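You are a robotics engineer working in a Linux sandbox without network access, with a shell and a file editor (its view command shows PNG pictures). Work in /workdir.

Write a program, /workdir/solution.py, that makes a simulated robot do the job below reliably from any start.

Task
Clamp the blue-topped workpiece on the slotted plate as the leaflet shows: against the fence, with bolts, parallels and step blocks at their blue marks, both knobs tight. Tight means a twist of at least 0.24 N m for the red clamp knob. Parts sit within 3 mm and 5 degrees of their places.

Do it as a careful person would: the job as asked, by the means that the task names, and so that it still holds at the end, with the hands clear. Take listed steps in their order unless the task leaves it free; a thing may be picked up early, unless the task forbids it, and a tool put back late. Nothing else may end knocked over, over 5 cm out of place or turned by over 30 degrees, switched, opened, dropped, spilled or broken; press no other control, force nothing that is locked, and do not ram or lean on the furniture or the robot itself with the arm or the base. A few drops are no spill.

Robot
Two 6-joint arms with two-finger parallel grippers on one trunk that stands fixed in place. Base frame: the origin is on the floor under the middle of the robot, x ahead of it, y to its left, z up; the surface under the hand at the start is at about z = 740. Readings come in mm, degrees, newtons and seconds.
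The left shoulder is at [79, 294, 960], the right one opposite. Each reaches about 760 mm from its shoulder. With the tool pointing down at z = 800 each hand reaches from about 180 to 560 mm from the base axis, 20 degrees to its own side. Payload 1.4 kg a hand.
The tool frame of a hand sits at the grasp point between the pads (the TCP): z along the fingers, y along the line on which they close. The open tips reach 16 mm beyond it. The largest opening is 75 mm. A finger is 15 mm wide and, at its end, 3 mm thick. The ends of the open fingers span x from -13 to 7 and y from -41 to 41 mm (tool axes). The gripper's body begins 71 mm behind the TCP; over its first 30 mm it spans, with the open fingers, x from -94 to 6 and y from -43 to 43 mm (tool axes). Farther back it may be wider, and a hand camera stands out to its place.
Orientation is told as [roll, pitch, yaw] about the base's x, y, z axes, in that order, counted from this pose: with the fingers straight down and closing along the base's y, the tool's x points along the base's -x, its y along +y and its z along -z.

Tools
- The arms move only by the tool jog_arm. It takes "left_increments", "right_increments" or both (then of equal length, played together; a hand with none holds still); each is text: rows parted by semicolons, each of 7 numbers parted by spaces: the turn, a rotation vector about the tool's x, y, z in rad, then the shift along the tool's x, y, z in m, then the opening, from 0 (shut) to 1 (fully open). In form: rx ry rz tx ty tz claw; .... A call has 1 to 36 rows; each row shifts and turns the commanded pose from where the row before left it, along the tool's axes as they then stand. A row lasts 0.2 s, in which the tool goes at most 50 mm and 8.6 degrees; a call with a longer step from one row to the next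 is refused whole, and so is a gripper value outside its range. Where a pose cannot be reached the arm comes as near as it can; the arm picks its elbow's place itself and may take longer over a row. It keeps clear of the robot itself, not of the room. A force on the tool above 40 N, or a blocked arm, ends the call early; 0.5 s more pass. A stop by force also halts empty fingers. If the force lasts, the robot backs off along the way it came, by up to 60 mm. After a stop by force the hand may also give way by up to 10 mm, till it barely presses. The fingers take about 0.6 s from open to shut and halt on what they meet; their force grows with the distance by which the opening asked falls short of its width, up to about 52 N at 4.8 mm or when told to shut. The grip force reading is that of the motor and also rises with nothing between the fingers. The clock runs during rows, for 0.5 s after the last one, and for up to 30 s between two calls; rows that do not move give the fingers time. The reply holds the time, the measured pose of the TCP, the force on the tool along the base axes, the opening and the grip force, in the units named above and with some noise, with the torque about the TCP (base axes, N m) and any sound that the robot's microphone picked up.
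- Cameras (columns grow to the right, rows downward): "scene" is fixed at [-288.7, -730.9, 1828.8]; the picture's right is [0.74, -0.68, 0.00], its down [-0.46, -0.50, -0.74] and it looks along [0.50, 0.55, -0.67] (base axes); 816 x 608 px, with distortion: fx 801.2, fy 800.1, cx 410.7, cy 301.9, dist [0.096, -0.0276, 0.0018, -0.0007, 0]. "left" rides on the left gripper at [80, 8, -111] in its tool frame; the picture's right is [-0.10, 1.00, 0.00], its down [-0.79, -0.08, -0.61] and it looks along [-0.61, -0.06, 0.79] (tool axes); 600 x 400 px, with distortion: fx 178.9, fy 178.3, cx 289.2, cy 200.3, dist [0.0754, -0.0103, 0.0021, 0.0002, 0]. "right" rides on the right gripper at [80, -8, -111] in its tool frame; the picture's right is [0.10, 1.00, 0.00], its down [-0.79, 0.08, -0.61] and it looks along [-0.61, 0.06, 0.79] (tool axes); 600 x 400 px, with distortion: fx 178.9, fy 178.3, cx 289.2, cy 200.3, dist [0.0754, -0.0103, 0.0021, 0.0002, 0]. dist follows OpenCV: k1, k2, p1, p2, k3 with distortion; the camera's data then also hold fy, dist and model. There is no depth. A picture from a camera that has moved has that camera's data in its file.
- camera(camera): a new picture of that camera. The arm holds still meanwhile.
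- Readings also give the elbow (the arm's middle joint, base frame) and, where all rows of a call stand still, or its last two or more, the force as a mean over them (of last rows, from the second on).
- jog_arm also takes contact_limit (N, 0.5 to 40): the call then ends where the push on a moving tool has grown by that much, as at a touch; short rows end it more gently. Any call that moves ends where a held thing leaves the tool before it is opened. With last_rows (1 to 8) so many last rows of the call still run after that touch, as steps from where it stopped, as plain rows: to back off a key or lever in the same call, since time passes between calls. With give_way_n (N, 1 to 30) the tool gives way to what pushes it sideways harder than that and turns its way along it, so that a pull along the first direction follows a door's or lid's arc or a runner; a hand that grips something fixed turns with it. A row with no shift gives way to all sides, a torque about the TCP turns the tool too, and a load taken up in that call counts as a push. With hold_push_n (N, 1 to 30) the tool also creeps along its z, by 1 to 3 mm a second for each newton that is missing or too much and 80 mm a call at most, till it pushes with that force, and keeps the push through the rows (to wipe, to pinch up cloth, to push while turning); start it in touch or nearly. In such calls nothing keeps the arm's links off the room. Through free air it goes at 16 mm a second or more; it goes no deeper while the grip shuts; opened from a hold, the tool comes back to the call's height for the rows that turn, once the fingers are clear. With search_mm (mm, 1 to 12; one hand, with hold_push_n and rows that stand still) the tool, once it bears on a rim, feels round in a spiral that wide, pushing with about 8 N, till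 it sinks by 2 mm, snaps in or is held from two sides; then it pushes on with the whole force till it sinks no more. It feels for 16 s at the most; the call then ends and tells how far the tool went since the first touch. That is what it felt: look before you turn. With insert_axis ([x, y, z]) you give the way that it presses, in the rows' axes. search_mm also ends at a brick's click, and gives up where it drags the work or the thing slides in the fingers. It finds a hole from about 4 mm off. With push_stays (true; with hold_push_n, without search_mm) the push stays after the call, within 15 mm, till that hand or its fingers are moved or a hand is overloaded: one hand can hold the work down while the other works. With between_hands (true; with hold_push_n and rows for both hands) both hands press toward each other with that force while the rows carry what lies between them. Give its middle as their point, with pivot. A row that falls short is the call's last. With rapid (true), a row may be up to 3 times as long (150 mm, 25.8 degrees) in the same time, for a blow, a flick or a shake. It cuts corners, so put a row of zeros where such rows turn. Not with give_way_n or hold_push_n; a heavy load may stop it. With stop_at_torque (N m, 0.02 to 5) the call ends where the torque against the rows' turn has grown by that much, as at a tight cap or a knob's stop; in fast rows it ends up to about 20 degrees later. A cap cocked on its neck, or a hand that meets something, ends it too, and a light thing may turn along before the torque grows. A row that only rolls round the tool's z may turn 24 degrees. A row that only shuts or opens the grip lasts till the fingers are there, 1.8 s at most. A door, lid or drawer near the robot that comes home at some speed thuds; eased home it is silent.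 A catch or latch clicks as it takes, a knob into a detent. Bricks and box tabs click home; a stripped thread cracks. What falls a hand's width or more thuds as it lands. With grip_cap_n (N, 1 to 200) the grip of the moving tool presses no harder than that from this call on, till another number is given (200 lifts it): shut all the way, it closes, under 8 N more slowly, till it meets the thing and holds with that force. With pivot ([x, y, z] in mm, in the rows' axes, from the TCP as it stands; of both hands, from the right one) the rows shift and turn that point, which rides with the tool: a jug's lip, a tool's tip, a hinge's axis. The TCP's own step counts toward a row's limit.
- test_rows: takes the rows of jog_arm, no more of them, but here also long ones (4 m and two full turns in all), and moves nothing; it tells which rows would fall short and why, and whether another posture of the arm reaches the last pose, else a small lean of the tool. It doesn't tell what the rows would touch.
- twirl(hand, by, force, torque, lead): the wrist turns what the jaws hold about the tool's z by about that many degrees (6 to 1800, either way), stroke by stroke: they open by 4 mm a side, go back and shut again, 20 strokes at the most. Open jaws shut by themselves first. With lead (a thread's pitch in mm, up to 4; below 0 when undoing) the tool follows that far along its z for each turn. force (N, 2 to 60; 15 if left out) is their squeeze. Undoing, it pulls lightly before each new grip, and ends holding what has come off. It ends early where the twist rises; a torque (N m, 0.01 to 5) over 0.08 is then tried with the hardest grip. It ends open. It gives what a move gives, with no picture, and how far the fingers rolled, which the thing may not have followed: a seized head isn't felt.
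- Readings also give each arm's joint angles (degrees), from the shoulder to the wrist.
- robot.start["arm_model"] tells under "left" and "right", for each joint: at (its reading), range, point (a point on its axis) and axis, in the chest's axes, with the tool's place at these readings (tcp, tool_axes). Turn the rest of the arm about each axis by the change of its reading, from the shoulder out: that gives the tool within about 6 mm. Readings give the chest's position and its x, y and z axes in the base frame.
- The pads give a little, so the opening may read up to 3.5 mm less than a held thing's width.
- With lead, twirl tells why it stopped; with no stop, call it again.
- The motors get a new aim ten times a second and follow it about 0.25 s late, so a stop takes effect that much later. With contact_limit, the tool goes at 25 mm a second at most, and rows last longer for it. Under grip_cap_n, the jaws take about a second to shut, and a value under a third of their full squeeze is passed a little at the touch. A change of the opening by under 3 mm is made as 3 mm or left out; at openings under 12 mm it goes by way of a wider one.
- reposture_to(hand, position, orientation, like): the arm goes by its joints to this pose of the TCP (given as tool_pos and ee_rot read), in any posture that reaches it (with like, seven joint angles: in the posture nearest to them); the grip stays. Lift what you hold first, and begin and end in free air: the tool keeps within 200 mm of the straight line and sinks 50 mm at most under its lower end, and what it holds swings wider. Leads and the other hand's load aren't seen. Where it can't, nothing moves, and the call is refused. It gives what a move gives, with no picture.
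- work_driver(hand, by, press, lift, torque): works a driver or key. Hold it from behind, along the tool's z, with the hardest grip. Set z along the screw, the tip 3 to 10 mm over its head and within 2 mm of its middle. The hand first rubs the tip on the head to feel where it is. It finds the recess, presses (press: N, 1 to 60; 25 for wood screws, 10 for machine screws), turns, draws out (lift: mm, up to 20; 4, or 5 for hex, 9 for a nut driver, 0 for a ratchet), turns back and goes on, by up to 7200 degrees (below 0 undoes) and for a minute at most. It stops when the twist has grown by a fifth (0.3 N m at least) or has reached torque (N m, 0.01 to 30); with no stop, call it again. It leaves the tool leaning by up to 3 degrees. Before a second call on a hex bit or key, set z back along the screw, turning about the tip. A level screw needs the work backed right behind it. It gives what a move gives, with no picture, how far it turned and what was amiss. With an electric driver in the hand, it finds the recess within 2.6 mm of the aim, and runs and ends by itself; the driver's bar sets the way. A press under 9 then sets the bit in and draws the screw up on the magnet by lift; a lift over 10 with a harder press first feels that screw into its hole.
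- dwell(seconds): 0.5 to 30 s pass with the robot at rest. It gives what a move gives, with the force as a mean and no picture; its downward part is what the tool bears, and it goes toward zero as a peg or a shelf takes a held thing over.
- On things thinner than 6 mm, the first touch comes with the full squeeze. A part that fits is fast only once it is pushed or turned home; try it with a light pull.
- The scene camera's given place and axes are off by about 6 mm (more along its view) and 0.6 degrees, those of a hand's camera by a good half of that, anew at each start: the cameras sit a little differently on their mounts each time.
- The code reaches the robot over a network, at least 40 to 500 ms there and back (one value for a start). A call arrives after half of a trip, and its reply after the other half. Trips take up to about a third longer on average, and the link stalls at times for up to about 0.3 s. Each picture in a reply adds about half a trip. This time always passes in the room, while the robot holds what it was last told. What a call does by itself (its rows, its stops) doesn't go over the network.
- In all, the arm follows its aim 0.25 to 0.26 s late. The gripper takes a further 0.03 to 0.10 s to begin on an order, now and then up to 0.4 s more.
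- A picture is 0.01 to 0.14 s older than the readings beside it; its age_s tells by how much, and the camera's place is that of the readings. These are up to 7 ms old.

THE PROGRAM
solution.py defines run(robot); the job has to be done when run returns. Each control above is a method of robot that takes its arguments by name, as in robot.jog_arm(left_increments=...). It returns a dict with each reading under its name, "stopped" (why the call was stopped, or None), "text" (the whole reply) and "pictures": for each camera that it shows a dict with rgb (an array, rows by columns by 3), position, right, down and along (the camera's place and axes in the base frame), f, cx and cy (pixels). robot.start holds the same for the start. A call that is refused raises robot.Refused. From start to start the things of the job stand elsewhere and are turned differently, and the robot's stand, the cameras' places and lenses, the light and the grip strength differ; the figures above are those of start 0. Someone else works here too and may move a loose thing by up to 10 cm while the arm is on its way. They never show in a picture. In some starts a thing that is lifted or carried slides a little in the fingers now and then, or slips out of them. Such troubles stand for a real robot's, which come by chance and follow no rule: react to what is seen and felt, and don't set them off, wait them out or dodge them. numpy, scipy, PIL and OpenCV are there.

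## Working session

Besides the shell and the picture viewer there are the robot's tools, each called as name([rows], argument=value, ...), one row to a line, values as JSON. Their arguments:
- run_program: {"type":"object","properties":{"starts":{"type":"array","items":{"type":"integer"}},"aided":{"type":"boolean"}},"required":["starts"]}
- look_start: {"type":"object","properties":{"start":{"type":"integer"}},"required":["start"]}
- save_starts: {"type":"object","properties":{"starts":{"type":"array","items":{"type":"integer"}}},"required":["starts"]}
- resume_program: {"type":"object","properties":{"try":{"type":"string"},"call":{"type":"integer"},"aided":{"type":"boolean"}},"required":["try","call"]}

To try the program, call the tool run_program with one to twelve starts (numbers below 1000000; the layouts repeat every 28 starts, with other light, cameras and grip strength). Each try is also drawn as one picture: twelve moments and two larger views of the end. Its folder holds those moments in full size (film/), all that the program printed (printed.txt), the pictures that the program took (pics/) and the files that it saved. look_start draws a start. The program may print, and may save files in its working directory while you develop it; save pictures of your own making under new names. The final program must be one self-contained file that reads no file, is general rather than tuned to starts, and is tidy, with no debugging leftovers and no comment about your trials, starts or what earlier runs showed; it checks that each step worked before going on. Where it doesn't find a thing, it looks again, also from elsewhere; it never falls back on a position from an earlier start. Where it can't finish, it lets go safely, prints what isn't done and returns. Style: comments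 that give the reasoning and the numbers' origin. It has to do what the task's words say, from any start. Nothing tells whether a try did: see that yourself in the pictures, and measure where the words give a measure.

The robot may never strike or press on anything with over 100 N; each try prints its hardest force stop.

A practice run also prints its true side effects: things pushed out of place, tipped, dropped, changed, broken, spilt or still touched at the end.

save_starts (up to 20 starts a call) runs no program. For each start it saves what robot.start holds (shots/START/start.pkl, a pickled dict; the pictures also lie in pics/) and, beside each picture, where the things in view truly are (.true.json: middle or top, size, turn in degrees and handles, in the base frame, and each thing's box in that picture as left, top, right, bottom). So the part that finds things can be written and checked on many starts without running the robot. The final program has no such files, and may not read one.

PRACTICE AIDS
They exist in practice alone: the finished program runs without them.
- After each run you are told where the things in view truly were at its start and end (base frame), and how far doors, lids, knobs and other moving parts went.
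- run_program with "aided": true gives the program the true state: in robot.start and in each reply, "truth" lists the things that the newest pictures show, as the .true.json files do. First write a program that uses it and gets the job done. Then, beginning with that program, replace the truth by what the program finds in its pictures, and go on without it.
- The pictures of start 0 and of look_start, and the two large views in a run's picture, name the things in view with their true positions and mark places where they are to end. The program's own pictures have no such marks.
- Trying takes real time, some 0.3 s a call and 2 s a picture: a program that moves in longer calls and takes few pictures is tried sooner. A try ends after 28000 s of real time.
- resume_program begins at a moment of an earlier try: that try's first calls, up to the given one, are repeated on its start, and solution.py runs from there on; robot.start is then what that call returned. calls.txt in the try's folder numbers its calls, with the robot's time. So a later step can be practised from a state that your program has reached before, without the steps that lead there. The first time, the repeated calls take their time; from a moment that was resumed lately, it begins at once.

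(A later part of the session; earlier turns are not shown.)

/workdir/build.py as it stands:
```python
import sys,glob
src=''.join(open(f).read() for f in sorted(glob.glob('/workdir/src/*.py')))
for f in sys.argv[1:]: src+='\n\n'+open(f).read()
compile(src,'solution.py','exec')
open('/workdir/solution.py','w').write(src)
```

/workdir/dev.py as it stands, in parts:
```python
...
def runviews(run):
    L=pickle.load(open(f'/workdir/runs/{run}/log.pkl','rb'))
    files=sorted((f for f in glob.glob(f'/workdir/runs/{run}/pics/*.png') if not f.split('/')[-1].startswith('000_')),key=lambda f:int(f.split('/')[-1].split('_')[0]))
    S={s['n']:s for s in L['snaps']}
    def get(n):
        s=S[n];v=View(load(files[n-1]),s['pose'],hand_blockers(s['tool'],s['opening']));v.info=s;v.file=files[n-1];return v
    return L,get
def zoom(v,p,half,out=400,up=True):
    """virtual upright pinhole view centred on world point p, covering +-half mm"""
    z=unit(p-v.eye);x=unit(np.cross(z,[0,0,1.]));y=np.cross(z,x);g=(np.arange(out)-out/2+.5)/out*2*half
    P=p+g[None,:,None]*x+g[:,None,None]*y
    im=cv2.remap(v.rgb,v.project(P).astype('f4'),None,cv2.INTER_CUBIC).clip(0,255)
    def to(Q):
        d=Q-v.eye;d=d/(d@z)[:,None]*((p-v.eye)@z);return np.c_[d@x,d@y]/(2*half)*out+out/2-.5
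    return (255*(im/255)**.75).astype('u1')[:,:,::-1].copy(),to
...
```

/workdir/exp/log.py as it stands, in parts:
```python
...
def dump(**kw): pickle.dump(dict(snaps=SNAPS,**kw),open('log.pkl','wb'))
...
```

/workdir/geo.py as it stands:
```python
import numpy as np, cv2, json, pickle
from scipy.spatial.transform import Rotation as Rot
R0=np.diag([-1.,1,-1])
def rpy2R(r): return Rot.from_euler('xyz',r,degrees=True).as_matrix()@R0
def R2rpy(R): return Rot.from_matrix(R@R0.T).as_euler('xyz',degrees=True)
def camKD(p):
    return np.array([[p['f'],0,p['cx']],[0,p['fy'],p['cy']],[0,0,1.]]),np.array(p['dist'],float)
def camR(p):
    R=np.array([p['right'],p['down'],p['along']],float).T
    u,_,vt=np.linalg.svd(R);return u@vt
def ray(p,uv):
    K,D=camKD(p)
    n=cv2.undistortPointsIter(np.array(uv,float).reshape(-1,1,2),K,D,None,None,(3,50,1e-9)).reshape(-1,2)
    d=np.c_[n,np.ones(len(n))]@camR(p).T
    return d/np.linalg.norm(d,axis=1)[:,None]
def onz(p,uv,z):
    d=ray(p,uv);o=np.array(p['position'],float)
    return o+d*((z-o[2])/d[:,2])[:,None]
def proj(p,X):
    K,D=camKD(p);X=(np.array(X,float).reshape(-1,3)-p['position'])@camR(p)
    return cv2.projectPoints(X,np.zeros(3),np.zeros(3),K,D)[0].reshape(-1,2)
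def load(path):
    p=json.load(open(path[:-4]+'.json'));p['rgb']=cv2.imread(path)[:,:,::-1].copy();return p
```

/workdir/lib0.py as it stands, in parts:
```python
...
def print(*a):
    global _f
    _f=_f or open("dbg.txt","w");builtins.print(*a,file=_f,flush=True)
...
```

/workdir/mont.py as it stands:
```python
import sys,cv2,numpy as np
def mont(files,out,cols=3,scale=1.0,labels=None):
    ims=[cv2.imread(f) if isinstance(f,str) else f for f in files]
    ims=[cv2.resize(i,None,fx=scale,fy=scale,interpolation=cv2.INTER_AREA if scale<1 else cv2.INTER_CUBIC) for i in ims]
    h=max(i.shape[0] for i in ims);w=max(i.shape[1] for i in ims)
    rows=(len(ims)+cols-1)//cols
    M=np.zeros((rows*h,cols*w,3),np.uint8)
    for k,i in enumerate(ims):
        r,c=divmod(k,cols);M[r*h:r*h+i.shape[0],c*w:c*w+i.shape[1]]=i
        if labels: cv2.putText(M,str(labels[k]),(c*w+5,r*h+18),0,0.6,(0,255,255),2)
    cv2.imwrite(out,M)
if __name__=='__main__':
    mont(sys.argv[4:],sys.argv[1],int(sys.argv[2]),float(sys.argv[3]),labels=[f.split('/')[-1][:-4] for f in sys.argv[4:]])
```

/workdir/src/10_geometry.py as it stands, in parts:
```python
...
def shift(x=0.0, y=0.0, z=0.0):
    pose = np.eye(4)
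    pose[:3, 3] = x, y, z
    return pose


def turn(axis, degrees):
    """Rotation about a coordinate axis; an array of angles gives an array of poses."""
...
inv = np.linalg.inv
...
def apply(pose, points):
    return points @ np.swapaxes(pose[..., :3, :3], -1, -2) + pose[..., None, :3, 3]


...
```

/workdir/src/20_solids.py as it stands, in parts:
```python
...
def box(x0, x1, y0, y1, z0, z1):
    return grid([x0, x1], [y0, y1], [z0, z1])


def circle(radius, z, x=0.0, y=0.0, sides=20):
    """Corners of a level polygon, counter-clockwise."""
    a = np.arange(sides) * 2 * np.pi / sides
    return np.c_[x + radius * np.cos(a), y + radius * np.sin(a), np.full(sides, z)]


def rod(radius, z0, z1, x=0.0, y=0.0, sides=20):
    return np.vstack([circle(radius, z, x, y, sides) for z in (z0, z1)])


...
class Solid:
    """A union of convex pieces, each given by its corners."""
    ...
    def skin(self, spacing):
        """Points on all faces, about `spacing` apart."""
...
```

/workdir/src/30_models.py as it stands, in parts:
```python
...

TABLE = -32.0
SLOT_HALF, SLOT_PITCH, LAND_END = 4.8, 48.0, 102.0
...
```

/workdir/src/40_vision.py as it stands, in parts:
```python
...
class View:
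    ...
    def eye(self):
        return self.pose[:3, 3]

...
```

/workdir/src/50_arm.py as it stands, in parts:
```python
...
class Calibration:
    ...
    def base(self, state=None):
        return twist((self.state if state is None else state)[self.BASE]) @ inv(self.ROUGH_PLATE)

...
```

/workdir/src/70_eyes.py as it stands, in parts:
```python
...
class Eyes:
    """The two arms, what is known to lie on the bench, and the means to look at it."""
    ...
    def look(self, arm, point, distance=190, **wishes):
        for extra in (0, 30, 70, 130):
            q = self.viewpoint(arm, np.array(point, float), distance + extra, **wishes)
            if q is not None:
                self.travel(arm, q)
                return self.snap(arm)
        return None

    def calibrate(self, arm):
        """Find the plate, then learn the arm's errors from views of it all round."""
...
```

View /workdir/tmp/a.png

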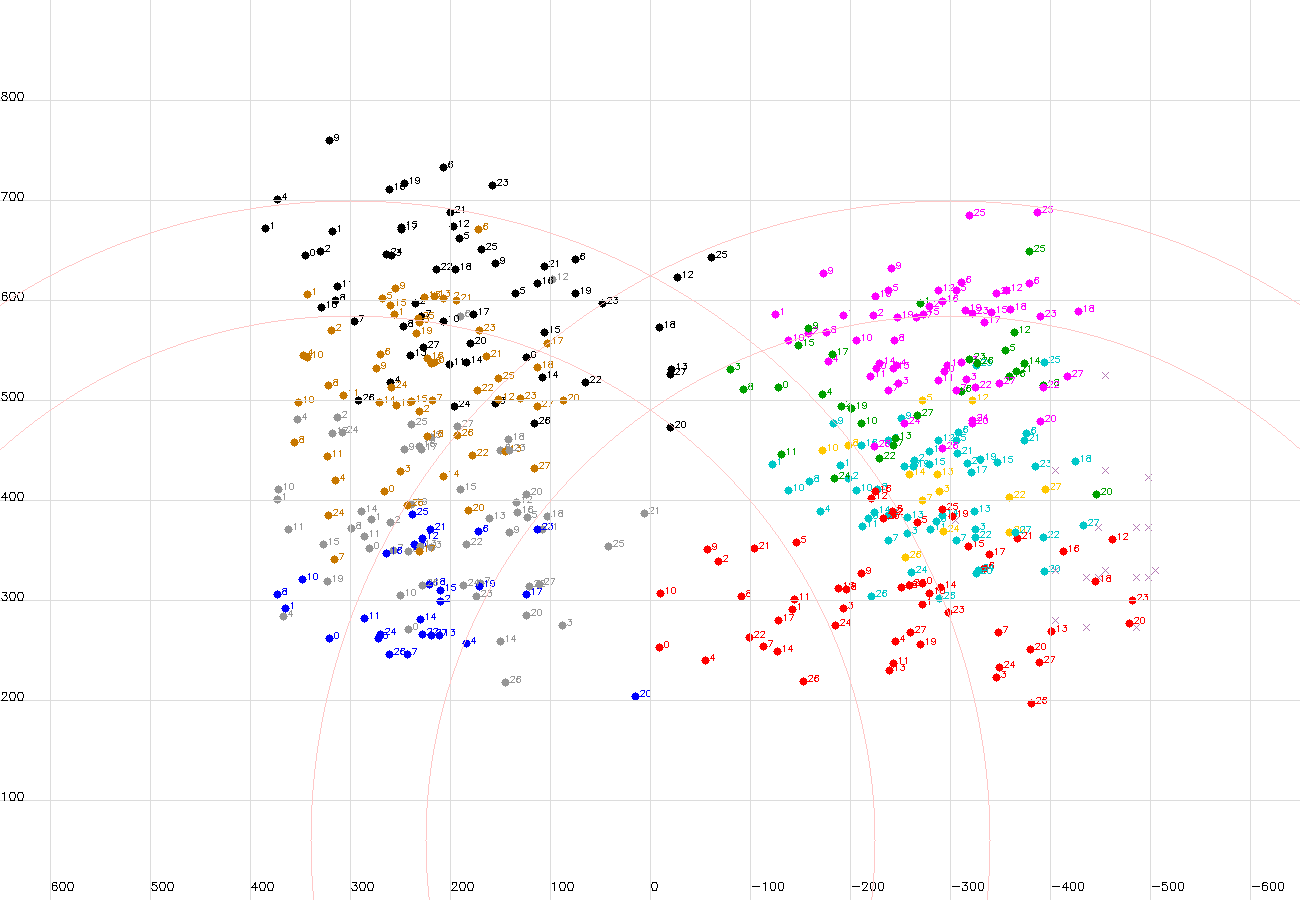

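```bash
cd /workdir
sed -i 's/^TABLE = -32.0/TABLE = -30.2/' src/30_models.py
cat > src/35_parts.py <<'E'
LEAFLET_X, LEAFLET_Y = 190.0, (-215.0, 260.0)
PLATE = Solid(box(-70, 70, -142, 142, TABLE, 0))


# ---------------------------------------------------------------- the parts
# Each part's frame has its origin in the middle of its foot, z up as it is built in.

def turns(count):
    return turn(Z, np.arange(count) * 360 / count)


class Kind:
    def __init__(self, name, solid):
        self.name, self.solid = name, solid
        self.skin = solid.skin(4)


class Thing:
    def __init__(self, kind, pose):
        self.kind, self.pose = kind, pose


def knob_solid():
    lobes = [np.vstack([circle(2.5, z, x - 0.1 * x * (z > 19), sides=8) for x in (-13.5, 13.5) for z in (8, 18.5, 20)]) for _ in range(1)]
    return Solid(rod(14.2, 8, 18.5, sides=16), rod(9, 0, 8), *apply(turns(8)[:4], lobes[0]))


WORKPIECE = Kind("workpiece", Solid(box(-30, 30, -25, 25, 0, 20)))
PARALLEL = Kind("parallel", Solid(box(-5, 5, -35, 35, 0, 16)))
BLOCK = Kind("step block", Solid(*[box(9 * i - 22.5, 22.5, -12.5, 12.5, 9 * i, 9 * i + 9) for i in range(5)]))
STRAP = Kind("strap", Solid(box(-35, 35, -12, 12, 0, 10)))
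FENCE = Kind("fence", Solid(box(-28, 28, -7, 7, 10, 38), rod(3.9, 0, 10, 18, sides=12), rod(3.9, 0, 10, -18, sides=12)))
BOLT = Kind("bolt", Solid(box(-11, 11, -8.5, 8.5, 0, 5.5), rod(4, 5.5, 78, sides=12)))
WASHER = Kind("washer", Solid(rod(11, 0, 4)))
KNOB = Kind("knob", knob_solid())
E
cat > exp/truth.py <<'E'
NAMES={'blue-topped workpiece':WORKPIECE,'short parallel':PARALLEL,'tall step block':BLOCK,'strap clamp':STRAP,'stop fence':FENCE,'slot bolt':BOLT,'thick washer':WASHER,'red clamp knob':KNOB}
def plate_origin(base):
    o=inv(base)[:3,3];return np.array([round(o[0]/50)*50,round((o[1]-40)/50)*50+40,740-TABLE])
def true_things(truth,origin):
    out=[]
    for t in truth:
        if t['name'] in NAMES:
            k=NAMES[t['name']];th=Thing(k,shift(*(np.array(t['centre'])-origin))@turn(Z,t['yaw'])@shift(*-k.solid.middle));th.tilt=t.get('tilt',0);out.append(th)
    return out
E
cat > exp/e4.py <<'E'
def run(robot):
    E=Eyes(robot);tags=[];seen={}
    cam=robot.camera
    def note(tr):
        for t in tr: seen[t['name'],tuple(t['centre'])]=t
    note(robot.start['truth'])
    try:
      for arm in E.arms:
        for v in E.calibrate(arm):
            if v: tags.append((v.n,'cal',None))
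        o=plate_origin(arm.model.base())
        E.things=[Thing(Kind('x',Solid(box(-200,190,-450,450,TABLE,58))),np.eye(4))]
        pts=[(-140,40),(-130,230),(0,280),(150,250),(140,70)] if arm.side==1 else [(-140,-120),(-140,-310),(-20,-280),(110,-290),(100,-170)]
        for p in pts:
            v=E.look(arm,(*p,TABLE),230,radius=90)
            if v: tags.append((v.n,'survey',np.array([*p,TABLE])));note(arm.reply.get('truth',[]))
        E.things=true_things(seen.values(),o)
        for t in E.things:
            if (t.kind in(WORKPIECE,PARALLEL,BLOCK,STRAP))==(arm.side==1):
                p=apply(t.pose,t.kind.solid.middle[None])[0]
                v=E.look(arm,p,130,tilt=35,radius=t.kind.solid.radius)
                if v: tags.append((v.n,t.kind.name,p))
        if arm.side==-1:
            v=E.look(arm,(240,-130,14),110,tilt=60,radius=50)
            if v: tags.append((v.n,'leaflet',None))
        E.things=[]
    finally: dump(truth=list(seen.values()),tags=tags)
E
python build.py exp/log.py exp/truth.py exp/e4.py && python -c "import solution"
```

```text
(no output)
```

run_program(starts=[28,31,37,40,44,46,48,51,53,54], aided=true)

```text
start 28: the program crashed; ended at 53 s after 32 calls; force stops 0; side effects: none; picture: runs/016_start28/film.png
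truly, at the start (base frame, mm): stop fence middle [513.0, -128.0, 759.0], turned -157.0 degrees; blue-topped workpiece middle [262.0, 321.0, 750.0], turned 96.0 degrees; slot bolt middle [532.0, -226.0, 787.0], turned -93.0 degrees; short parallel middle [271.0, 242.0, 748.0], turned 72.0 degrees; tall step block middle [543.0, 124.0, 762.0], turned 83.0 degrees; strap clamp middle [409.0, 266.0, 745.0], turned -82.0 degrees; thick washer middle [382.0, -218.0, 759.0], turned -93.0 degrees; slot bolt middle [529.0, -294.0, 787.0], turned -93.0 degrees; short parallel middle [352.0, 281.0, 748.0], turned -173.0 degrees; tall step block middle [645.0, 345.0, 762.0], turned -131.0 degrees; strap clamp middle [538.0, 216.0, 745.0], turned -94.0 degrees; thick washer middle [379.0, -286.0, 759.0], turned -93.0 degrees; red clamp knob middle [253.0, -9.0, 750.0], turned -31.0 degrees; red clamp knob middle [317.0, -272.0, 758.0], turned 178.0 degrees; clamping kit board middle [421.0, -254.0, 752.0], turned -93.0 degrees; red sealing washer middle [230.0, 715.0, 758.0], turned 0.0 degrees
truly, at the end (base frame, mm): stop fence middle [513.0, -128.0, 759.0], turned -157.0 degrees; blue-topped workpiece middle [262.0, 321.0, 750.0], turned 96.0 degrees; slot bolt middle [532.0, -226.0, 787.0], turned -93.0 degrees; short parallel middle [271.0, 242.0, 748.0], turned 72.0 degrees; tall step block middle [543.0, 124.0, 762.0], turned 83.0 degrees; strap clamp middle [409.0, 266.0, 745.0], turned -82.0 degrees; thick washer middle [382.0, -218.0, 759.0], turned -93.0 degrees; short parallel middle [352.0, 281.0, 748.0], turned -173.0 degrees; tall step block middle [645.0, 345.0, 762.0], turned -131.0 degrees; strap clamp middle [538.0, 216.0, 745.0], turned -94.0 degrees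; thick washer middle [379.0, -286.0, 759.0], turned -93.0 degrees; red clamp knob middle [253.0, -9.0, 750.0], turned -31.0 degrees; red clamp knob middle [317.0, -272.0, 758.0], turned 178.0 degrees; short gib strip middle [273.0, -486.0, 751.0], turned 0.0 degrees; long gib strip middle [323.0, -498.0, 751.0], turned 0.0 degrees; bearing cap middle [330.0, -355.0, 746.0], turned 0.0 degrees
Traceback (most recent call last):
  File "solution.py", line 1069, in run
    v=E.look(arm,p,130,tilt=35,radius=t.kind.solid.radius)
  File "solution.py", line 980, in look
    self.travel(arm, q)
    ~~~~~~~~~~~^^^^^^^^
  File "solution.py", line 948, in travel
    return arm.follow([*tops, goal] if rise else [goal], 34)
           ~~~~~~~~~~^^^^^^^^^^^^^^^^^^^^^^^^^^^^^^^^^^^^^^^
  File "solution.py", line 701, in follow
    self.synchronise()
    ~~~~~~~~~~~~~~~~^^
  File "solution.py", line 676, in synchronise
    self.read(self.robot.reposture_to(hand=self.name, position=pose[:3, 3].tolist(),
              ~~~~~~~~~~~~~~~~~~~~~~~^^^^^^^^^^^^^^^^^^^^^^^^^^^^^^^^^^^^^^^^^^^^^^^
Refused: it found no way there; nothing moved

start 31: the program ran to its end; ended at 135 s after 86 calls; force stops 0; side effects: none; picture: runs/016_start31/film.png
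truly, at the start (base frame, mm): stop fence middle [531.0, -80.0, 759.0], turned 153.0 degrees; blue-topped workpiece middle [262.0, 272.0, 750.0], turned -30.0 degrees; slot bolt middle [517.0, -248.0, 787.0], turned -86.0 degrees; short parallel middle [275.0, 88.0, 748.0], turned -17.0 degrees; tall step block middle [497.0, 155.0, 762.0], turned 91.0 degrees; strap clamp middle [429.0, 250.0, 745.0], turned -95.0 degrees; thick washer middle [367.0, -257.0, 759.0], turned -86.0 degrees; slot bolt middle [521.0, -316.0, 787.0], turned -86.0 degrees; short parallel middle [353.0, 219.0, 748.0], turned -7.0 degrees; tall step block middle [645.0, 259.0, 762.0], turned -64.0 degrees; strap clamp middle [578.0, 231.0, 745.0], turned -60.0 degrees; thick washer middle [371.0, -325.0, 759.0], turned -86.0 degrees; red clamp knob middle [292.0, -193.0, 750.0], turned -67.0 degrees; red clamp knob middle [223.0, -346.0, 750.0], turned -57.0 degrees; clamping kit board middle [409.0, -289.0, 752.0], turned -86.0 degrees; knurled bowl nut middle [285.0, 665.0, 755.0], turned 0.0 degrees
truly, at the end (base frame, mm): stop fence middle [531.0, -80.0, 759.0], turned 153.0 degrees; blue-topped workpiece middle [262.0, 272.0, 750.0], turned -30.0 degrees; slot bolt middle [517.0, -248.0, 787.0], turned -86.0 degrees; short parallel middle [275.0, 88.0, 748.0], turned -17.0 degrees; tall step block middle [497.0, 155.0, 762.0], turned 91.0 degrees; strap clamp middle [429.0, 250.0, 745.0], turned -95.0 degrees; thick washer middle [367.0, -257.0, 759.0], turned -86.0 degrees; slot bolt middle [521.0, -316.0, 787.0], turned -86.0 degrees; short parallel middle [353.0, 219.0, 748.0], turned -7.0 degrees; tall step block middle [645.0, 259.0, 762.0], turned -64.0 degrees; strap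 clamp middle [578.0, 231.0, 745.0], turned -60.0 degrees; thick washer middle [371.0, -325.0, 759.0], turned -86.0 degrees; red clamp knob middle [292.0, -193.0, 750.0], turned -67.0 degrees; red clamp knob middle [223.0, -346.0, 750.0], turned -57.0 degrees; milling setup leaflet middle [691.0, -75.0, 873.0], turned -91.0 degrees; clamping kit board middle [409.0, -289.0, 752.0], turned -86.0 degrees

start 37: the program ran to its end; ended at 131 s after 87 calls; force stops 0; side effects: none; picture: runs/016_start37/film.png
truly, at the start (base frame, mm): stop fence middle [572.0, -158.0, 763.0], turned -94.0 degrees; blue-topped workpiece middle [356.0, 236.0, 750.0], turned 45.0 degrees; slot bolt middle [627.0, -173.0, 787.0], turned -86.0 degrees; short parallel middle [368.0, 141.0, 748.0], turned -33.0 degrees; tall step block middle [637.0, 155.0, 762.0], turned 150.0 degrees; strap clamp middle [532.0, 274.0, 745.0], turned -86.0 degrees; thick washer middle [477.0, -183.0, 759.0], turned -86.0 degrees; slot bolt middle [632.0, -241.0, 787.0], turned -86.0 degrees; short parallel middle [451.0, 246.0, 748.0], turned -83.0 degrees; tall step block middle [760.0, 321.0, 762.0], turned 55.0 degrees; strap clamp middle [612.0, 255.0, 745.0], turned 137.0 degrees; thick washer middle [482.0, -251.0, 759.0], turned -86.0 degrees; red clamp knob middle [351.0, -57.0, 750.0], turned -36.0 degrees; red clamp knob middle [327.0, -211.0, 750.0], turned 135.0 degrees; short gib strip middle [373.0, -486.0, 751.0], turned 0.0 degrees; long gib strip middle [423.0, -498.0, 751.0], turned 0.0 degrees
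truly, at the end (base frame, mm): stop fence middle [572.0, -158.0, 763.0], turned -94.0 degrees; blue-topped workpiece middle [356.0, 236.0, 750.0], turned 45.0 degrees; slot bolt middle [627.0, -173.0, 787.0], turned -86.0 degrees; short parallel middle [368.0, 141.0, 748.0], turned -33.0 degrees; tall step block middle [637.0, 155.0, 762.0], turned 150.0 degrees; strap clamp middle [532.0, 274.0, 745.0], turned -86.0 degrees; thick washer middle [477.0, -183.0, 759.0], turned -86.0 degrees; slot bolt middle [632.0, -241.0, 787.0], turned -86.0 degrees; short parallel middle [451.0, 246.0, 748.0], turned -83.0 degrees; tall step block middle [760.0, 321.0, 762.0], turned 55.0 degrees; strap clamp middle [612.0, 255.0, 745.0], turned 137.0 degrees; thick washer middle [482.0, -251.0, 759.0], turned -86.0 degrees; red clamp knob middle [351.0, -57.0, 750.0], turned -36.0 degrees; red clamp knob middle [327.0, -211.0, 750.0], turned 135.0 degrees; milling setup leaflet middle [792.0, 46.0, 873.0], turned -92.0 degrees; clamping kit board middle [520.0, -215.0, 752.0], turned -86.0 degrees

start 40: the program ran to its end; ended at 139 s after 86 calls; force stops 0; side effects: none; picture: runs/016_start40/film.png
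truly, at the start (base frame, mm): stop fence middle [568.0, -364.0, 755.0], turned -96.0 degrees; blue-topped workpiece middle [362.0, 228.0, 750.0], turned -158.0 degrees; slot bolt middle [610.0, -288.0, 787.0], turned -90.0 degrees; short parallel middle [398.0, 134.0, 748.0], turned 131.0 degrees; tall step block middle [623.0, -27.0, 762.0], turned 97.0 degrees; strap clamp middle [501.0, 152.0, 745.0], turned 168.0 degrees; thick washer middle [460.0, -288.0, 759.0], turned -90.0 degrees; slot bolt middle [610.0, -356.0, 787.0], turned -90.0 degrees; short parallel middle [621.0, 98.0, 748.0], turned -75.0 degrees; tall step block middle [674.0, 197.0, 762.0], turned 140.0 degrees; strap clamp middle [602.0, 207.0, 745.0], turned -94.0 degrees; thick washer middle [460.0, -356.0, 759.0], turned -90.0 degrees; red clamp knob middle [402.0, -221.0, 750.0], turned -112.0 degrees; red clamp knob middle [361.0, -462.0, 750.0], turned 50.0 degrees; float bowl middle [260.0, 615.0, 766.0], turned 0.0 degrees; red sealing washer middle [330.0, 615.0, 758.0], turned 0.0 degrees
truly, at the end (base frame, mm): stop fence middle [568.0, -364.0, 755.0], turned -96.0 degrees; blue-topped workpiece middle [362.0, 228.0, 750.0], turned -158.0 degrees; slot bolt middle [610.0, -288.0, 787.0], turned -90.0 degrees; short parallel middle [398.0, 134.0, 748.0], turned 131.0 degrees; tall step block middle [623.0, -27.0, 762.0], turned 97.0 degrees; strap clamp middle [501.0, 152.0, 745.0], turned 168.0 degrees; thick washer middle [460.0, -288.0, 759.0], turned -90.0 degrees; slot bolt middle [610.0, -356.0, 787.0], turned -90.0 degrees; short parallel middle [621.0, 98.0, 748.0], turned -75.0 degrees; tall step block middle [674.0, 197.0, 762.0], turned 140.0 degrees; strap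 clamp middle [602.0, 207.0, 745.0], turned -94.0 degrees; thick washer middle [460.0, -356.0, 759.0], turned -90.0 degrees; red clamp knob middle [402.0, -221.0, 750.0], turned -112.0 degrees; red clamp knob middle [361.0, -462.0, 750.0], turned 50.0 degrees; milling setup leaflet middle [792.0, -74.0, 873.0], turned -91.0 degrees; clamping kit board middle [500.0, -322.0, 752.0], turned -90.0 degrees

start 44: the program ran to its end; ended at 166 s after 87 calls; force stops 0; side effects: none; picture: runs/016_start44/film.png
truly, at the start (base frame, mm): stop fence middle [524.0, -359.0, 759.0], turned 150.0 degrees; blue-topped workpiece middle [347.0, 264.0, 750.0], turned -87.0 degrees; slot bolt middle [604.0, -225.0, 787.0], turned -95.0 degrees; short parallel middle [388.0, 133.0, 748.0], turned -66.0 degrees; tall step block middle [617.0, 113.0, 762.0], turned 107.0 degrees; strap clamp middle [542.0, 223.0, 745.0], turned -90.0 degrees; thick washer middle [455.0, -211.0, 759.0], turned -95.0 degrees; slot bolt middle [599.0, -292.0, 787.0], turned -95.0 degrees; short parallel middle [454.0, 231.0, 748.0], turned -92.0 degrees; tall step block middle [711.0, 261.0, 762.0], turned 53.0 degrees; strap clamp middle [603.0, 226.0, 745.0], turned -88.0 degrees; thick washer middle [449.0, -279.0, 759.0], turned -95.0 degrees; red clamp knob middle [409.0, -225.0, 758.0], turned 113.0 degrees; red clamp knob middle [349.0, -413.0, 752.0], turned -19.0 degrees; float bowl middle [260.0, 665.0, 766.0], turned 0.0 degrees; red sealing washer middle [330.0, 665.0, 758.0], turned 0.0 degrees
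truly, at the end (base frame, mm): stop fence middle [524.0, -359.0, 759.0], turned 150.0 degrees; blue-topped workpiece middle [347.0, 264.0, 750.0], turned -87.0 degrees; slot bolt middle [604.0, -225.0, 787.0], turned -95.0 degrees; tall step block middle [617.0, 113.0, 762.0], turned 107.0 degrees; strap clamp middle [542.0, 223.0, 745.0], turned -90.0 degrees; thick washer middle [455.0, -211.0, 759.0], turned -95.0 degrees; slot bolt middle [599.0, -292.0, 787.0], turned -95.0 degrees; tall step block middle [711.0, 261.0, 762.0], turned 53.0 degrees; strap clamp middle [603.0, 226.0, 745.0], turned -88.0 degrees; thick washer middle [449.0, -279.0, 759.0], turned -95.0 degrees; red clamp knob middle [409.0, -225.0, 758.0], turned 113.0 degrees; red clamp knob middle [349.0, -413.0, 752.0], turned -19.0 degrees; milling setup leaflet middle [774.0, -11.0, 873.0], turned -90.0 degrees; clamping kit board middle [492.0, -249.0, 752.0], turned -95.0 degrees; float bowl middle [260.0, 665.0, 766.0], turned 0.0 degrees; red sealing washer middle [330.0, 665.0, 758.0], turned 0.0 degrees

start 46: the program ran to its end; ended at 146 s after 87 calls; force stops 0; side effects: none; picture: runs/016_start46/film.png
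truly, at the start (base frame, mm): stop fence middle [515.0, -393.0, 769.0], turned -91.0 degrees; blue-topped workpiece middle [316.0, 221.0, 750.0], turned -37.0 degrees; slot bolt middle [591.0, -360.0, 787.0], turned -91.0 degrees; short parallel middle [384.0, 103.0, 748.0], turned 28.0 degrees; tall step block middle [573.0, -9.0, 762.0], turned 156.0 degrees; strap clamp middle [464.0, 223.0, 745.0], turned -104.0 degrees; thick washer middle [441.0, -357.0, 759.0], turned -91.0 degrees; slot bolt middle [589.0, -428.0, 787.0], turned -91.0 degrees; short parallel middle [461.0, 142.0, 748.0], turned -128.0 degrees; tall step block middle [631.0, 195.0, 762.0], turned 28.0 degrees; strap clamp middle [533.0, 113.0, 745.0], turned -117.0 degrees; thick washer middle [439.0, -425.0, 759.0], turned -91.0 degrees; red clamp knob middle [313.0, -251.0, 750.0], turned 174.0 degrees; red clamp knob middle [319.0, -445.0, 753.0], turned -101.0 degrees; red sealing washer middle [280.0, 565.0, 758.0], turned 0.0 degrees; knurled bowl nut middle [335.0, 565.0, 755.0], turned 0.0 degrees
truly, at the end (base frame, mm): stop fence middle [515.0, -393.0, 769.0], turned -91.0 degrees; blue-topped workpiece middle [316.0, 221.0, 750.0], turned -37.0 degrees; slot bolt middle [591.0, -360.0, 787.0], turned -91.0 degrees; short parallel middle [384.0, 103.0, 748.0], turned 28.0 degrees; tall step block middle [573.0, -9.0, 762.0], turned 156.0 degrees; strap clamp middle [464.0, 223.0, 745.0], turned -104.0 degrees; thick washer middle [441.0, -357.0, 759.0], turned -91.0 degrees; slot bolt middle [589.0, -428.0, 787.0], turned -91.0 degrees; short parallel middle [461.0, 142.0, 748.0], turned -128.0 degrees; tall step block middle [631.0, 195.0, 762.0], turned 28.0 degrees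; strap clamp middle [533.0, 113.0, 745.0], turned -117.0 degrees; thick washer middle [439.0, -425.0, 759.0], turned -91.0 degrees; red clamp knob middle [313.0, -251.0, 750.0], turned 174.0 degrees; red clamp knob middle [319.0, -445.0, 753.0], turned -101.0 degrees; milling setup leaflet middle [747.0, -110.0, 873.0], turned -90.0 degrees; clamping kit board middle [480.0, -392.0, 752.0], turned -91.0 degrees

start 48: the program ran to its end; ended at 162 s after 87 calls; force stops 0; side effects: none; picture: runs/016_start48/film.png
truly, at the start (base frame, mm): stop fence middle [406.0, -446.0, 759.0], turned -12.0 degrees; blue-topped workpiece middle [204.0, 15.0, 750.0], turned 166.0 degrees; slot bolt middle [478.0, -322.0, 787.0], turned -89.0 degrees; short parallel middle [285.0, 124.0, 748.0], turned 140.0 degrees; tall step block middle [473.0, -20.0, 762.0], turned -17.0 degrees; strap clamp middle [389.0, 182.0, 745.0], turned -92.0 degrees; thick washer middle [328.0, -326.0, 759.0], turned -89.0 degrees; slot bolt middle [479.0, -390.0, 787.0], turned -89.0 degrees; short parallel middle [406.0, 124.0, 748.0], turned 93.0 degrees; tall step block middle [557.0, 181.0, 762.0], turned -92.0 degrees; strap clamp middle [500.0, 87.0, 745.0], turned -79.0 degrees; thick washer middle [329.0, -394.0, 759.0], turned -89.0 degrees; red clamp knob middle [251.0, -379.0, 758.0], turned 138.0 degrees; red clamp knob middle [277.0, -479.0, 752.0], turned -94.0 degrees; clamping kit board middle [368.0, -359.0, 752.0], turned -89.0 degrees; bearing cap middle [253.0, -495.0, 746.0], turned -11.0 degrees
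truly, at the end (base frame, mm): stop fence middle [406.0, -446.0, 759.0], turned -12.0 degrees; blue-topped workpiece middle [204.0, 15.0, 750.0], turned 166.0 degrees; slot bolt middle [478.0, -322.0, 787.0], turned -89.0 degrees; short parallel middle [285.0, 124.0, 748.0], turned 140.0 degrees; tall step block middle [473.0, -20.0, 762.0], turned -17.0 degrees; strap clamp middle [389.0, 182.0, 745.0], turned -92.0 degrees; thick washer middle [328.0, -326.0, 759.0], turned -89.0 degrees; slot bolt middle [479.0, -390.0, 787.0], turned -89.0 degrees; short parallel middle [406.0, 124.0, 748.0], turned 93.0 degrees; tall step block middle [557.0, 181.0, 762.0], turned -92.0 degrees; strap clamp middle [500.0, 87.0, 745.0], turned -79.0 degrees; thick washer middle [329.0, -394.0, 759.0], turned -89.0 degrees; red clamp knob middle [251.0, -379.0, 758.0], turned 138.0 degrees; red clamp knob middle [277.0, -479.0, 752.0], turned -94.0 degrees; milling setup leaflet middle [634.0, -101.0, 873.0], turned -89.0 degrees; knurled bowl nut middle [235.0, 565.0, 755.0], turned 0.0 degrees

start 51: the program ran to its end; ended at 131 s after 93 calls; force stops 0; side effects: none; picture: runs/016_start51/film.png
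truly, at the start (base frame, mm): stop fence middle [541.0, -319.0, 767.0], turned 58.0 degrees; blue-topped workpiece middle [371.0, 113.0, 750.0], turned -60.0 degrees; slot bolt middle [587.0, -322.0, 787.0], turned -92.0 degrees; short parallel middle [450.0, 142.0, 748.0], turned -174.0 degrees; tall step block middle [597.0, 48.0, 762.0], turned -109.0 degrees; strap clamp middle [502.0, 130.0, 745.0], turned -87.0 degrees; thick washer middle [437.0, -316.0, 759.0], turned -92.0 degrees; slot bolt middle [584.0, -390.0, 787.0], turned -92.0 degrees; short parallel middle [304.0, 174.0, 748.0], turned 12.0 degrees; tall step block middle [715.0, 159.0, 762.0], turned 72.0 degrees; strap clamp middle [570.0, 172.0, 745.0], turned -65.0 degrees; thick washer middle [435.0, -384.0, 759.0], turned -92.0 degrees; red clamp knob middle [288.0, -298.0, 750.0], turned 132.0 degrees; red clamp knob middle [300.0, -482.0, 750.0], turned -12.0 degrees; clamping kit board middle [476.0, -352.0, 752.0], turned -92.0 degrees; bearing cap middle [380.0, -505.0, 746.0], turned 0.0 degrees
truly, at the end (base frame, mm): stop fence middle [541.0, -319.0, 767.0], turned 58.0 degrees; blue-topped workpiece middle [371.0, 113.0, 750.0], turned -60.0 degrees; slot bolt middle [587.0, -322.0, 787.0], turned -92.0 degrees; short parallel middle [450.0, 142.0, 748.0], turned -174.0 degrees; tall step block middle [597.0, 48.0, 762.0], turned -109.0 degrees; strap clamp middle [502.0, 130.0, 745.0], turned -87.0 degrees; thick washer middle [437.0, -316.0, 759.0], turned -92.0 degrees; slot bolt middle [584.0, -390.0, 787.0], turned -92.0 degrees; tall step block middle [715.0, 159.0, 762.0], turned 72.0 degrees; strap clamp middle [570.0, 172.0, 745.0], turned -65.0 degrees; thick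 washer middle [435.0, -384.0, 759.0], turned -92.0 degrees; red clamp knob middle [288.0, -298.0, 750.0], turned 132.0 degrees; red clamp knob middle [300.0, -482.0, 750.0], turned -12.0 degrees; milling setup leaflet middle [747.0, -110.0, 873.0], turned -90.0 degrees; clamping kit board middle [476.0, -352.0, 752.0], turned -92.0 degrees; carburetor parts board middle [265.0, 565.0, 752.0], turned 0.0 degrees

start 53: the program ran to its end; ended at 126 s after 86 calls; force stops 0; side effects: none; picture: runs/016_start53/film.png
truly, at the start (base frame, mm): stop fence middle [649.0, -379.0, 761.0], turned 136.0 degrees; blue-topped workpiece middle [386.0, 238.0, 750.0], turned 173.0 degrees; slot bolt middle [685.0, -319.0, 787.0], turned -88.0 degrees; short parallel middle [354.0, 42.0, 748.0], turned 159.0 degrees; tall step block middle [643.0, -61.0, 762.0], turned -21.0 degrees; strap clamp middle [522.0, 152.0, 745.0], turned -18.0 degrees; thick washer middle [535.0, -326.0, 759.0], turned -88.0 degrees; slot bolt middle [688.0, -387.0, 787.0], turned -88.0 degrees; short parallel middle [476.0, 239.0, 748.0], turned 176.0 degrees; tall step block middle [651.0, 169.0, 762.0], turned -34.0 degrees; strap clamp middle [582.0, 232.0, 745.0], turned -83.0 degrees; thick washer middle [538.0, -394.0, 759.0], turned -88.0 degrees; red clamp knob middle [382.0, -233.0, 750.0], turned -144.0 degrees; red clamp knob middle [391.0, -292.0, 750.0], turned 7.0 degrees; float bowl middle [260.0, 615.0, 766.0], turned 0.0 degrees; red sealing washer middle [330.0, 615.0, 758.0], turned 0.0 degrees
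truly, at the end (base frame, mm): stop fence middle [649.0, -379.0, 761.0], turned 136.0 degrees; blue-topped workpiece middle [386.0, 238.0, 750.0], turned 173.0 degrees; slot bolt middle [685.0, -319.0, 787.0], turned -88.0 degrees; tall step block middle [643.0, -61.0, 762.0], turned -21.0 degrees; strap clamp middle [522.0, 152.0, 745.0], turned -18.0 degrees; thick washer middle [535.0, -326.0, 759.0], turned -88.0 degrees; slot bolt middle [688.0, -387.0, 787.0], turned -88.0 degrees; short parallel middle [476.0, 239.0, 748.0], turned 176.0 degrees; tall step block middle [651.0, 169.0, 762.0], turned -34.0 degrees; strap clamp middle [582.0, 232.0, 745.0], turned -83.0 degrees; thick washer middle [538.0, -394.0, 759.0], turned -88.0 degrees; red clamp knob middle [382.0, -233.0, 750.0], turned -144.0 degrees; red clamp knob middle [391.0, -292.0, 750.0], turned 7.0 degrees; milling setup leaflet middle [797.0, -26.0, 873.0], turned -90.0 degrees; clamping kit board middle [577.0, -358.0, 752.0], turned -88.0 degrees; float bowl middle [260.0, 615.0, 766.0], turned 0.0 degrees

start 54: the program ran to its end; ended at 119 s after 86 calls; force stops 0; side effects: none; picture: runs/016_start54/film.png
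truly, at the start (base frame, mm): stop fence middle [536.0, -327.0, 759.0], turned 133.0 degrees; blue-topped workpiece middle [246.0, 261.0, 750.0], turned -112.0 degrees; slot bolt middle [454.0, -224.0, 787.0], turned -91.0 degrees; short parallel middle [218.0, 145.0, 748.0], turned -130.0 degrees; tall step block middle [477.0, 116.0, 762.0], turned -109.0 degrees; strap clamp middle [395.0, 243.0, 745.0], turned -90.0 degrees; thick washer middle [304.0, -221.0, 759.0], turned -91.0 degrees; slot bolt middle [452.0, -292.0, 787.0], turned -91.0 degrees; short parallel middle [315.0, 227.0, 748.0], turned -1.0 degrees; tall step block middle [500.0, 292.0, 762.0], turned -25.0 degrees; strap clamp middle [465.0, 193.0, 745.0], turned -86.0 degrees; thick washer middle [302.0, -289.0, 759.0], turned -91.0 degrees; red clamp knob middle [219.0, -153.0, 750.0], turned -18.0 degrees; red clamp knob middle [197.0, -381.0, 750.0], turned -36.0 degrees; clamping kit board middle [343.0, -256.0, 752.0], turned -91.0 degrees; bearing cap middle [280.0, -405.0, 746.0], turned 0.0 degrees
truly, at the end (base frame, mm): blue-topped workpiece middle [246.0, 261.0, 750.0], turned -112.0 degrees; short parallel middle [218.0, 145.0, 748.0], turned -130.0 degrees; tall step block middle [477.0, 116.0, 762.0], turned -109.0 degrees; strap clamp middle [395.0, 243.0, 745.0], turned -90.0 degrees; thick washer middle [304.0, -221.0, 759.0], turned -91.0 degrees; short parallel middle [315.0, 227.0, 748.0], turned -1.0 degrees; tall step block middle [500.0, 292.0, 762.0], turned -25.0 degrees; strap clamp middle [465.0, 193.0, 745.0], turned -86.0 degrees; thick washer middle [302.0, -289.0, 759.0], turned -91.0 degrees; red clamp knob middle [219.0, -153.0, 750.0], turned -18.0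 degrees; red clamp knob middle [197.0, -381.0, 750.0], turned -36.0 degrees; milling setup leaflet middle [627.0, 1.0, 873.0], turned -91.0 degrees; clamping kit board middle [343.0, -256.0, 752.0], turned -91.0 degrees; knurled bowl nut middle [235.0, 665.0, 755.0], turned 0.0 degrees; carburetor parts board middle [165.0, 665.0, 752.0], turned 0.0 degrees; bearing cap middle [375.0, -405.0, 746.0], turned 0.0 degrees
```

```bash
cd /workdir && grep -h -A0 '!!' runs/016_*/dbg.txt | cut -c1-420; for d in runs/016_*; do echo $d $(grep -c snap $d/dbg.txt) $(grep snap $d/dbg.txt | awk '{print $7}' | cut -c3- | tr '\n' ' '); done; tail -3 runs/016_start28/calls.txt | cut -c1-300
```

```text
  !! send left True None [-21.48 -31.44   3.2   33.14  16.54  49.21] [  0.02 -23.27 148.84  39.12  97.29  26.59] ["left hand out of reach, approached as far as the arm can: row 9 (row 9: the arm would meet the robot's body; short by 8.0 mm and 7.0 degrees)"] [-1.7, 1.1, -0.6] t=53
runs/016_start28 12 0.88 0.92 0.94 0.94 0.93 0.92 0.00 0.00 0.00 0.00 0.00 0.00
runs/016_start31 37 0.90 0.92 0.95 0.93 0.93 0.93 0.00 0.00 0.00 0.00 0.00 0.00 0.84 0.80 0.91 0.81 0.00 0.66 0.70 0.78 0.77 0.81 0.80 0.75 0.00 0.00 0.00 0.00 0.00 0.00 0.00 0.80 0.00 0.00 0.78 0.00 0.00
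runs/016_start37 38 0.86 0.91 0.15 0.94 0.93 0.92 0.91 0.00 0.00 0.00 0.00 0.00 0.83 0.87 0.89 0.94 0.87 0.00 0.93 0.70 0.76 0.78 0.78 0.81 0.72 0.00 0.00 0.00 0.00 0.00 0.96 0.86 0.83 0.00 0.84 0.67 0.79 0.00
runs/016_start40 37 0.82 0.91 0.92 0.91 0.91 0.89 0.00 0.00 0.00 0.00 0.00 0.00 0.81 0.74 0.88 0.79 0.00 0.00 0.84 0.92 0.93 0.95 0.94 0.91 0.00 0.00 0.00 0.00 0.00 0.00 0.00 0.95 0.00 0.95 0.89 0.00 0.00
runs/016_start44 37 0.74 0.84 0.83 0.83 0.87 0.80 0.00 0.00 0.00 0.00 0.00 0.89 0.80 0.73 0.67 0.67 0.00 0.98 0.79 0.85 0.87 0.89 0.90 0.82 0.00 0.00 0.00 0.00 0.00 0.69 0.75 0.71 0.72 0.70 0.83 0.00 0.00
runs/016_start46 37 0.77 0.85 0.88 0.87 0.92 0.85 0.00 0.00 0.00 0.00 0.00 0.79 0.76 0.75 0.91 0.78 0.00 0.74 0.82 0.90 0.92 0.95 0.92 0.89 0.00 0.00 0.00 0.00 0.00 0.00 0.00 0.95 0.00 0.00 0.87 0.00 0.00
runs/016_start48 37 0.73 0.77 0.77 0.80 0.85 0.73 0.00 0.00 0.00 0.00 0.00 0.75 0.69 0.65 0.00 0.88 0.00 0.67 0.67 0.74 0.74 0.78 0.75 0.78 0.00 0.00 0.00 0.00 0.00 0.66 0.72 0.76 0.00 0.00 0.00 0.00 0.00
runs/016_start51 38 0.73 0.85 0.86 0.84 0.88 0.82 0.00 0.00 0.00 0.00 0.00 0.67 0.82 0.94 0.72 0.68 0.00 0.00 0.06 0.74 0.83 0.84 0.87 0.86 0.81 0.00 0.00 0.00 0.00 0.00 0.90 0.00 0.91 0.00 0.00 0.89 0.00 0.00
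runs/016_start53 37 0.84 0.93 0.94 0.90 0.92 0.93 0.00 0.00 0.00 0.00 0.00 0.00 0.80 0.75 0.93 0.00 0.00 0.85 0.75 0.81 0.82 0.84 0.81 0.79 0.00 0.00 0.00 0.00 0.00 0.00 0.00 0.75 0.00 0.82 0.74 0.69 0.00
runs/016_start54 37 0.86 0.92 0.93 0.89 0.93 0.94 0.00 0.00 0.00 0.00 0.00 0.00 0.88 0.00 0.00 0.91 0.00 0.00 0.88 0.89 0.91 0.93 0.92 0.91 0.00 0.00 0.00 0.00 0.00 0.00 0.00 0.94 0.00 0.00 0.90 0.00 0.81
29 49.6 s jog_arm
30 49.9 s camera
31 52.8 s jog_arm
```

```bash
cd /workdir && python - <<'E'
from dev import *
ims=[];lab=[]
for r in (40,48,51):
    L,get=runviews(f'016_start{r}')
    for n,k,p in L['tags']:
        if k=='survey': v=get(n);ims.append(v.rgb[::-1,::-1,::-1].astype('u1')[90:]);lab.append(f'{r} {n} {v.eye.round(0)}')
mont([ims[i] for i in (0,1,3,4,5,6,8,9,10,12,15,16,17,23,26)],'tmp/a.png',3,1,[lab[i] for i in (0,1,3,4,5,6,8,9,10,12,15,16,17,23,26)])
E
```

```text
(no output)
```

View /workdir/tmp/a.png

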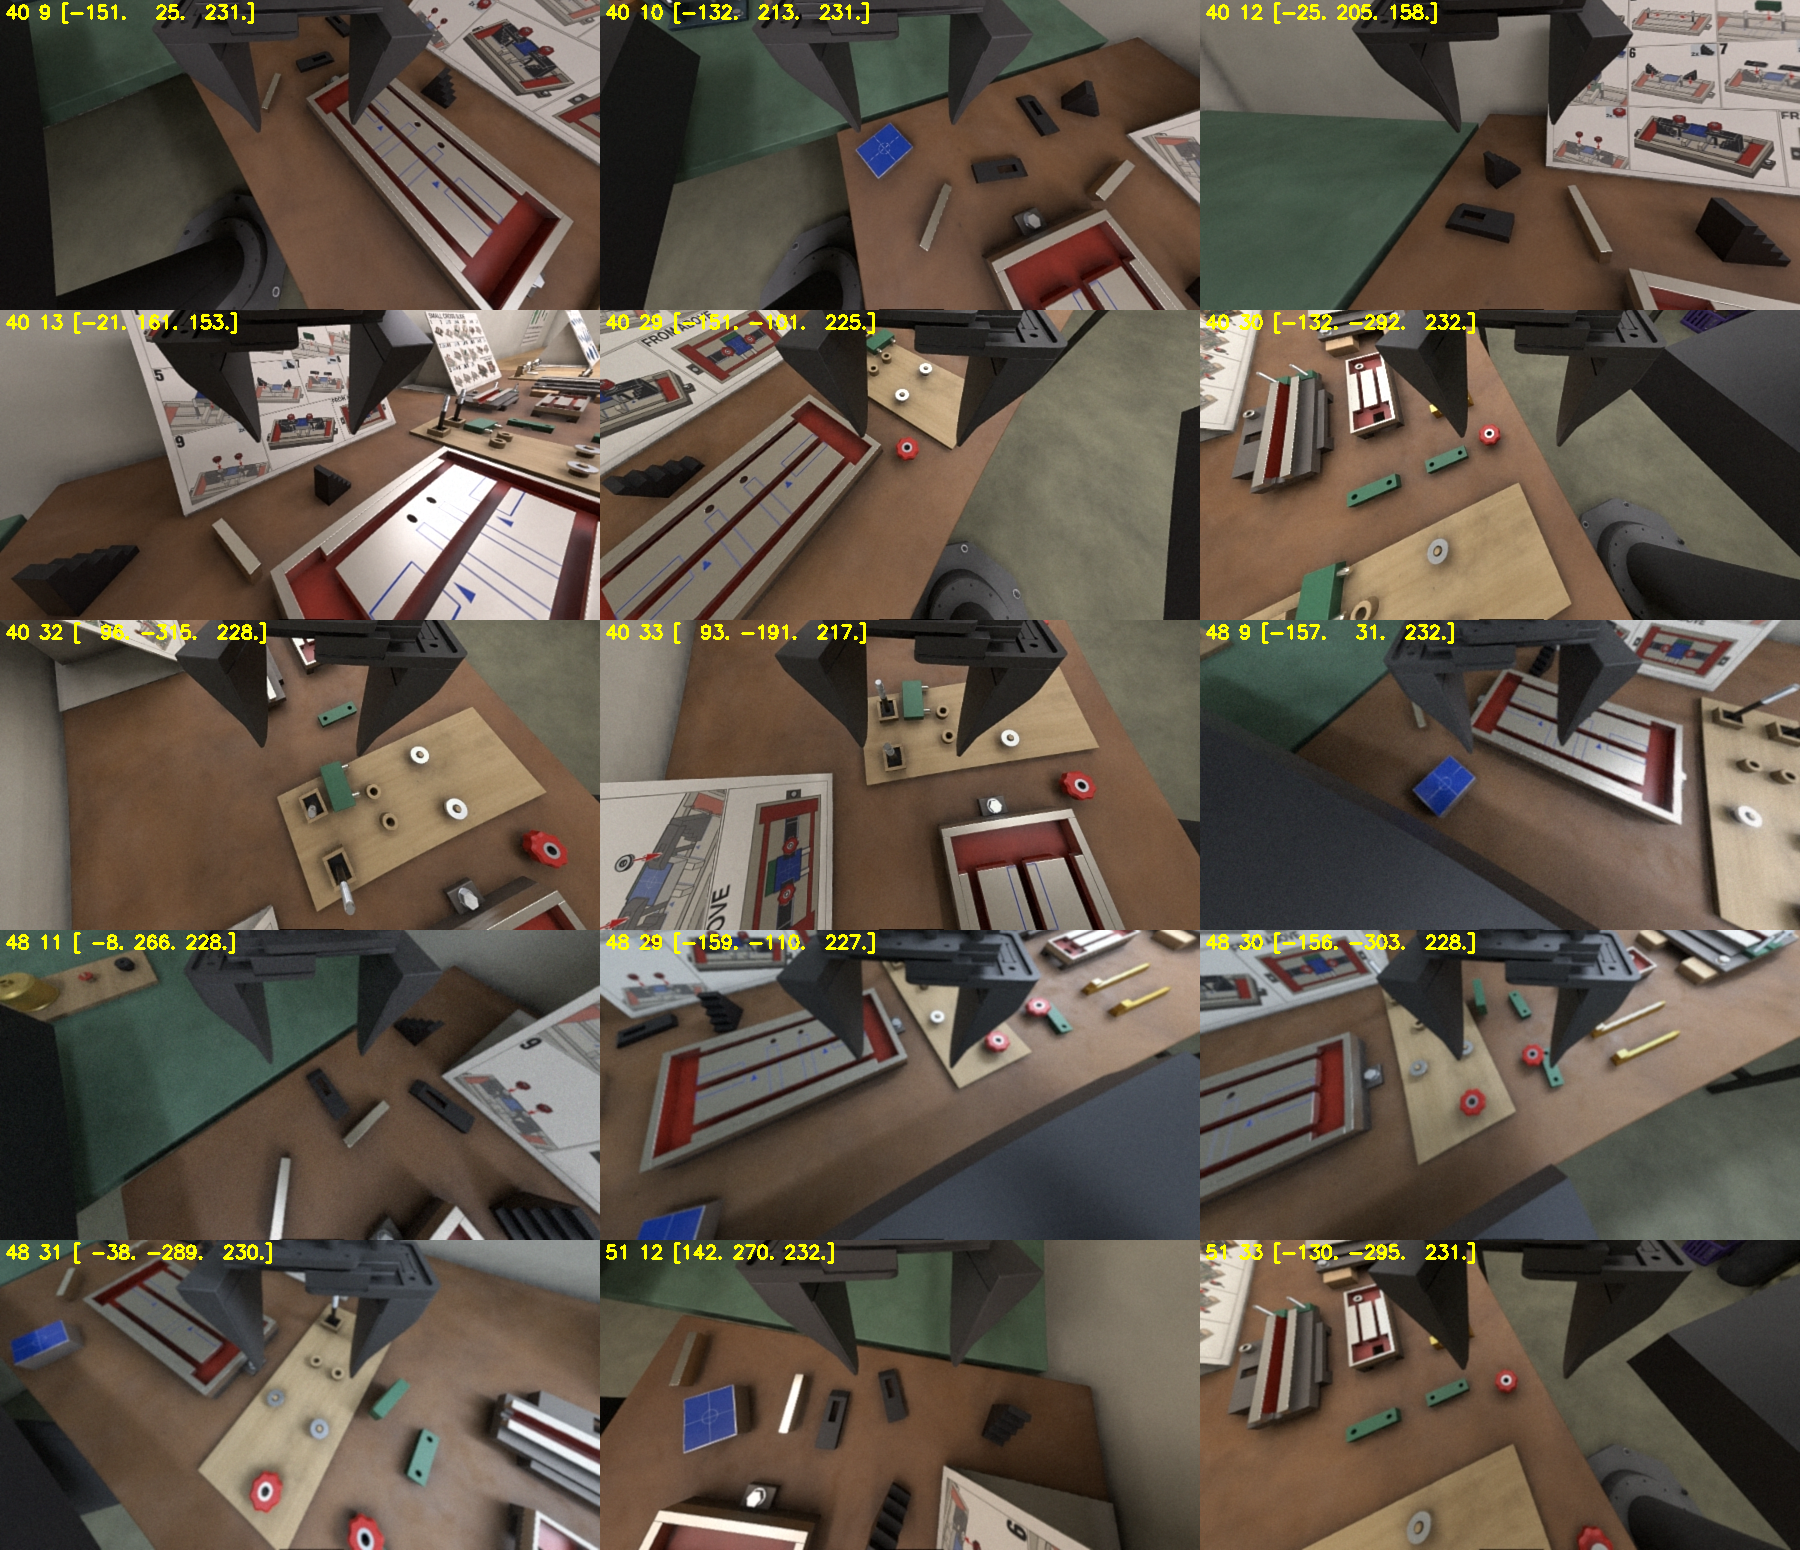

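```bash
cd /workdir && python - <<'E'
from dev import *
ims=[];lab=[]
x,y,z=np.eye(3)
for r,(lx,ly,yaw) in {54:(627-350,1-40,-91),48:(634-350,-101+110,-89),31:(691-400,-75+10,-91),44:(774-500,-11+10,-90)}.items():
    L,get=runviews(f'016_start{r}')
    for n,k,p in L['tags']:
        if k=='leaflet':
            v=get(n);print(r,inv(v.info['base'])[:3,3],v.eye)
            ims.append(zoom(v,np.array([240,-130,14.]),130,700)[0]);lab.append(r)
mont(ims,'tmp/a.png',2,1,lab)
E
```

```text
54 [352.63 -15.06 768.1 ] [  93.98 -175.65  110.85]
48 [ 339.5  -112.05  765.63] [  76.49 -139.19   90.89]
31 [386.46 -15.72 772.21] [  84.1  -132.27  102.73]
44 [501.36 -10.29 770.53] [  76.99 -175.34   79.38]
```

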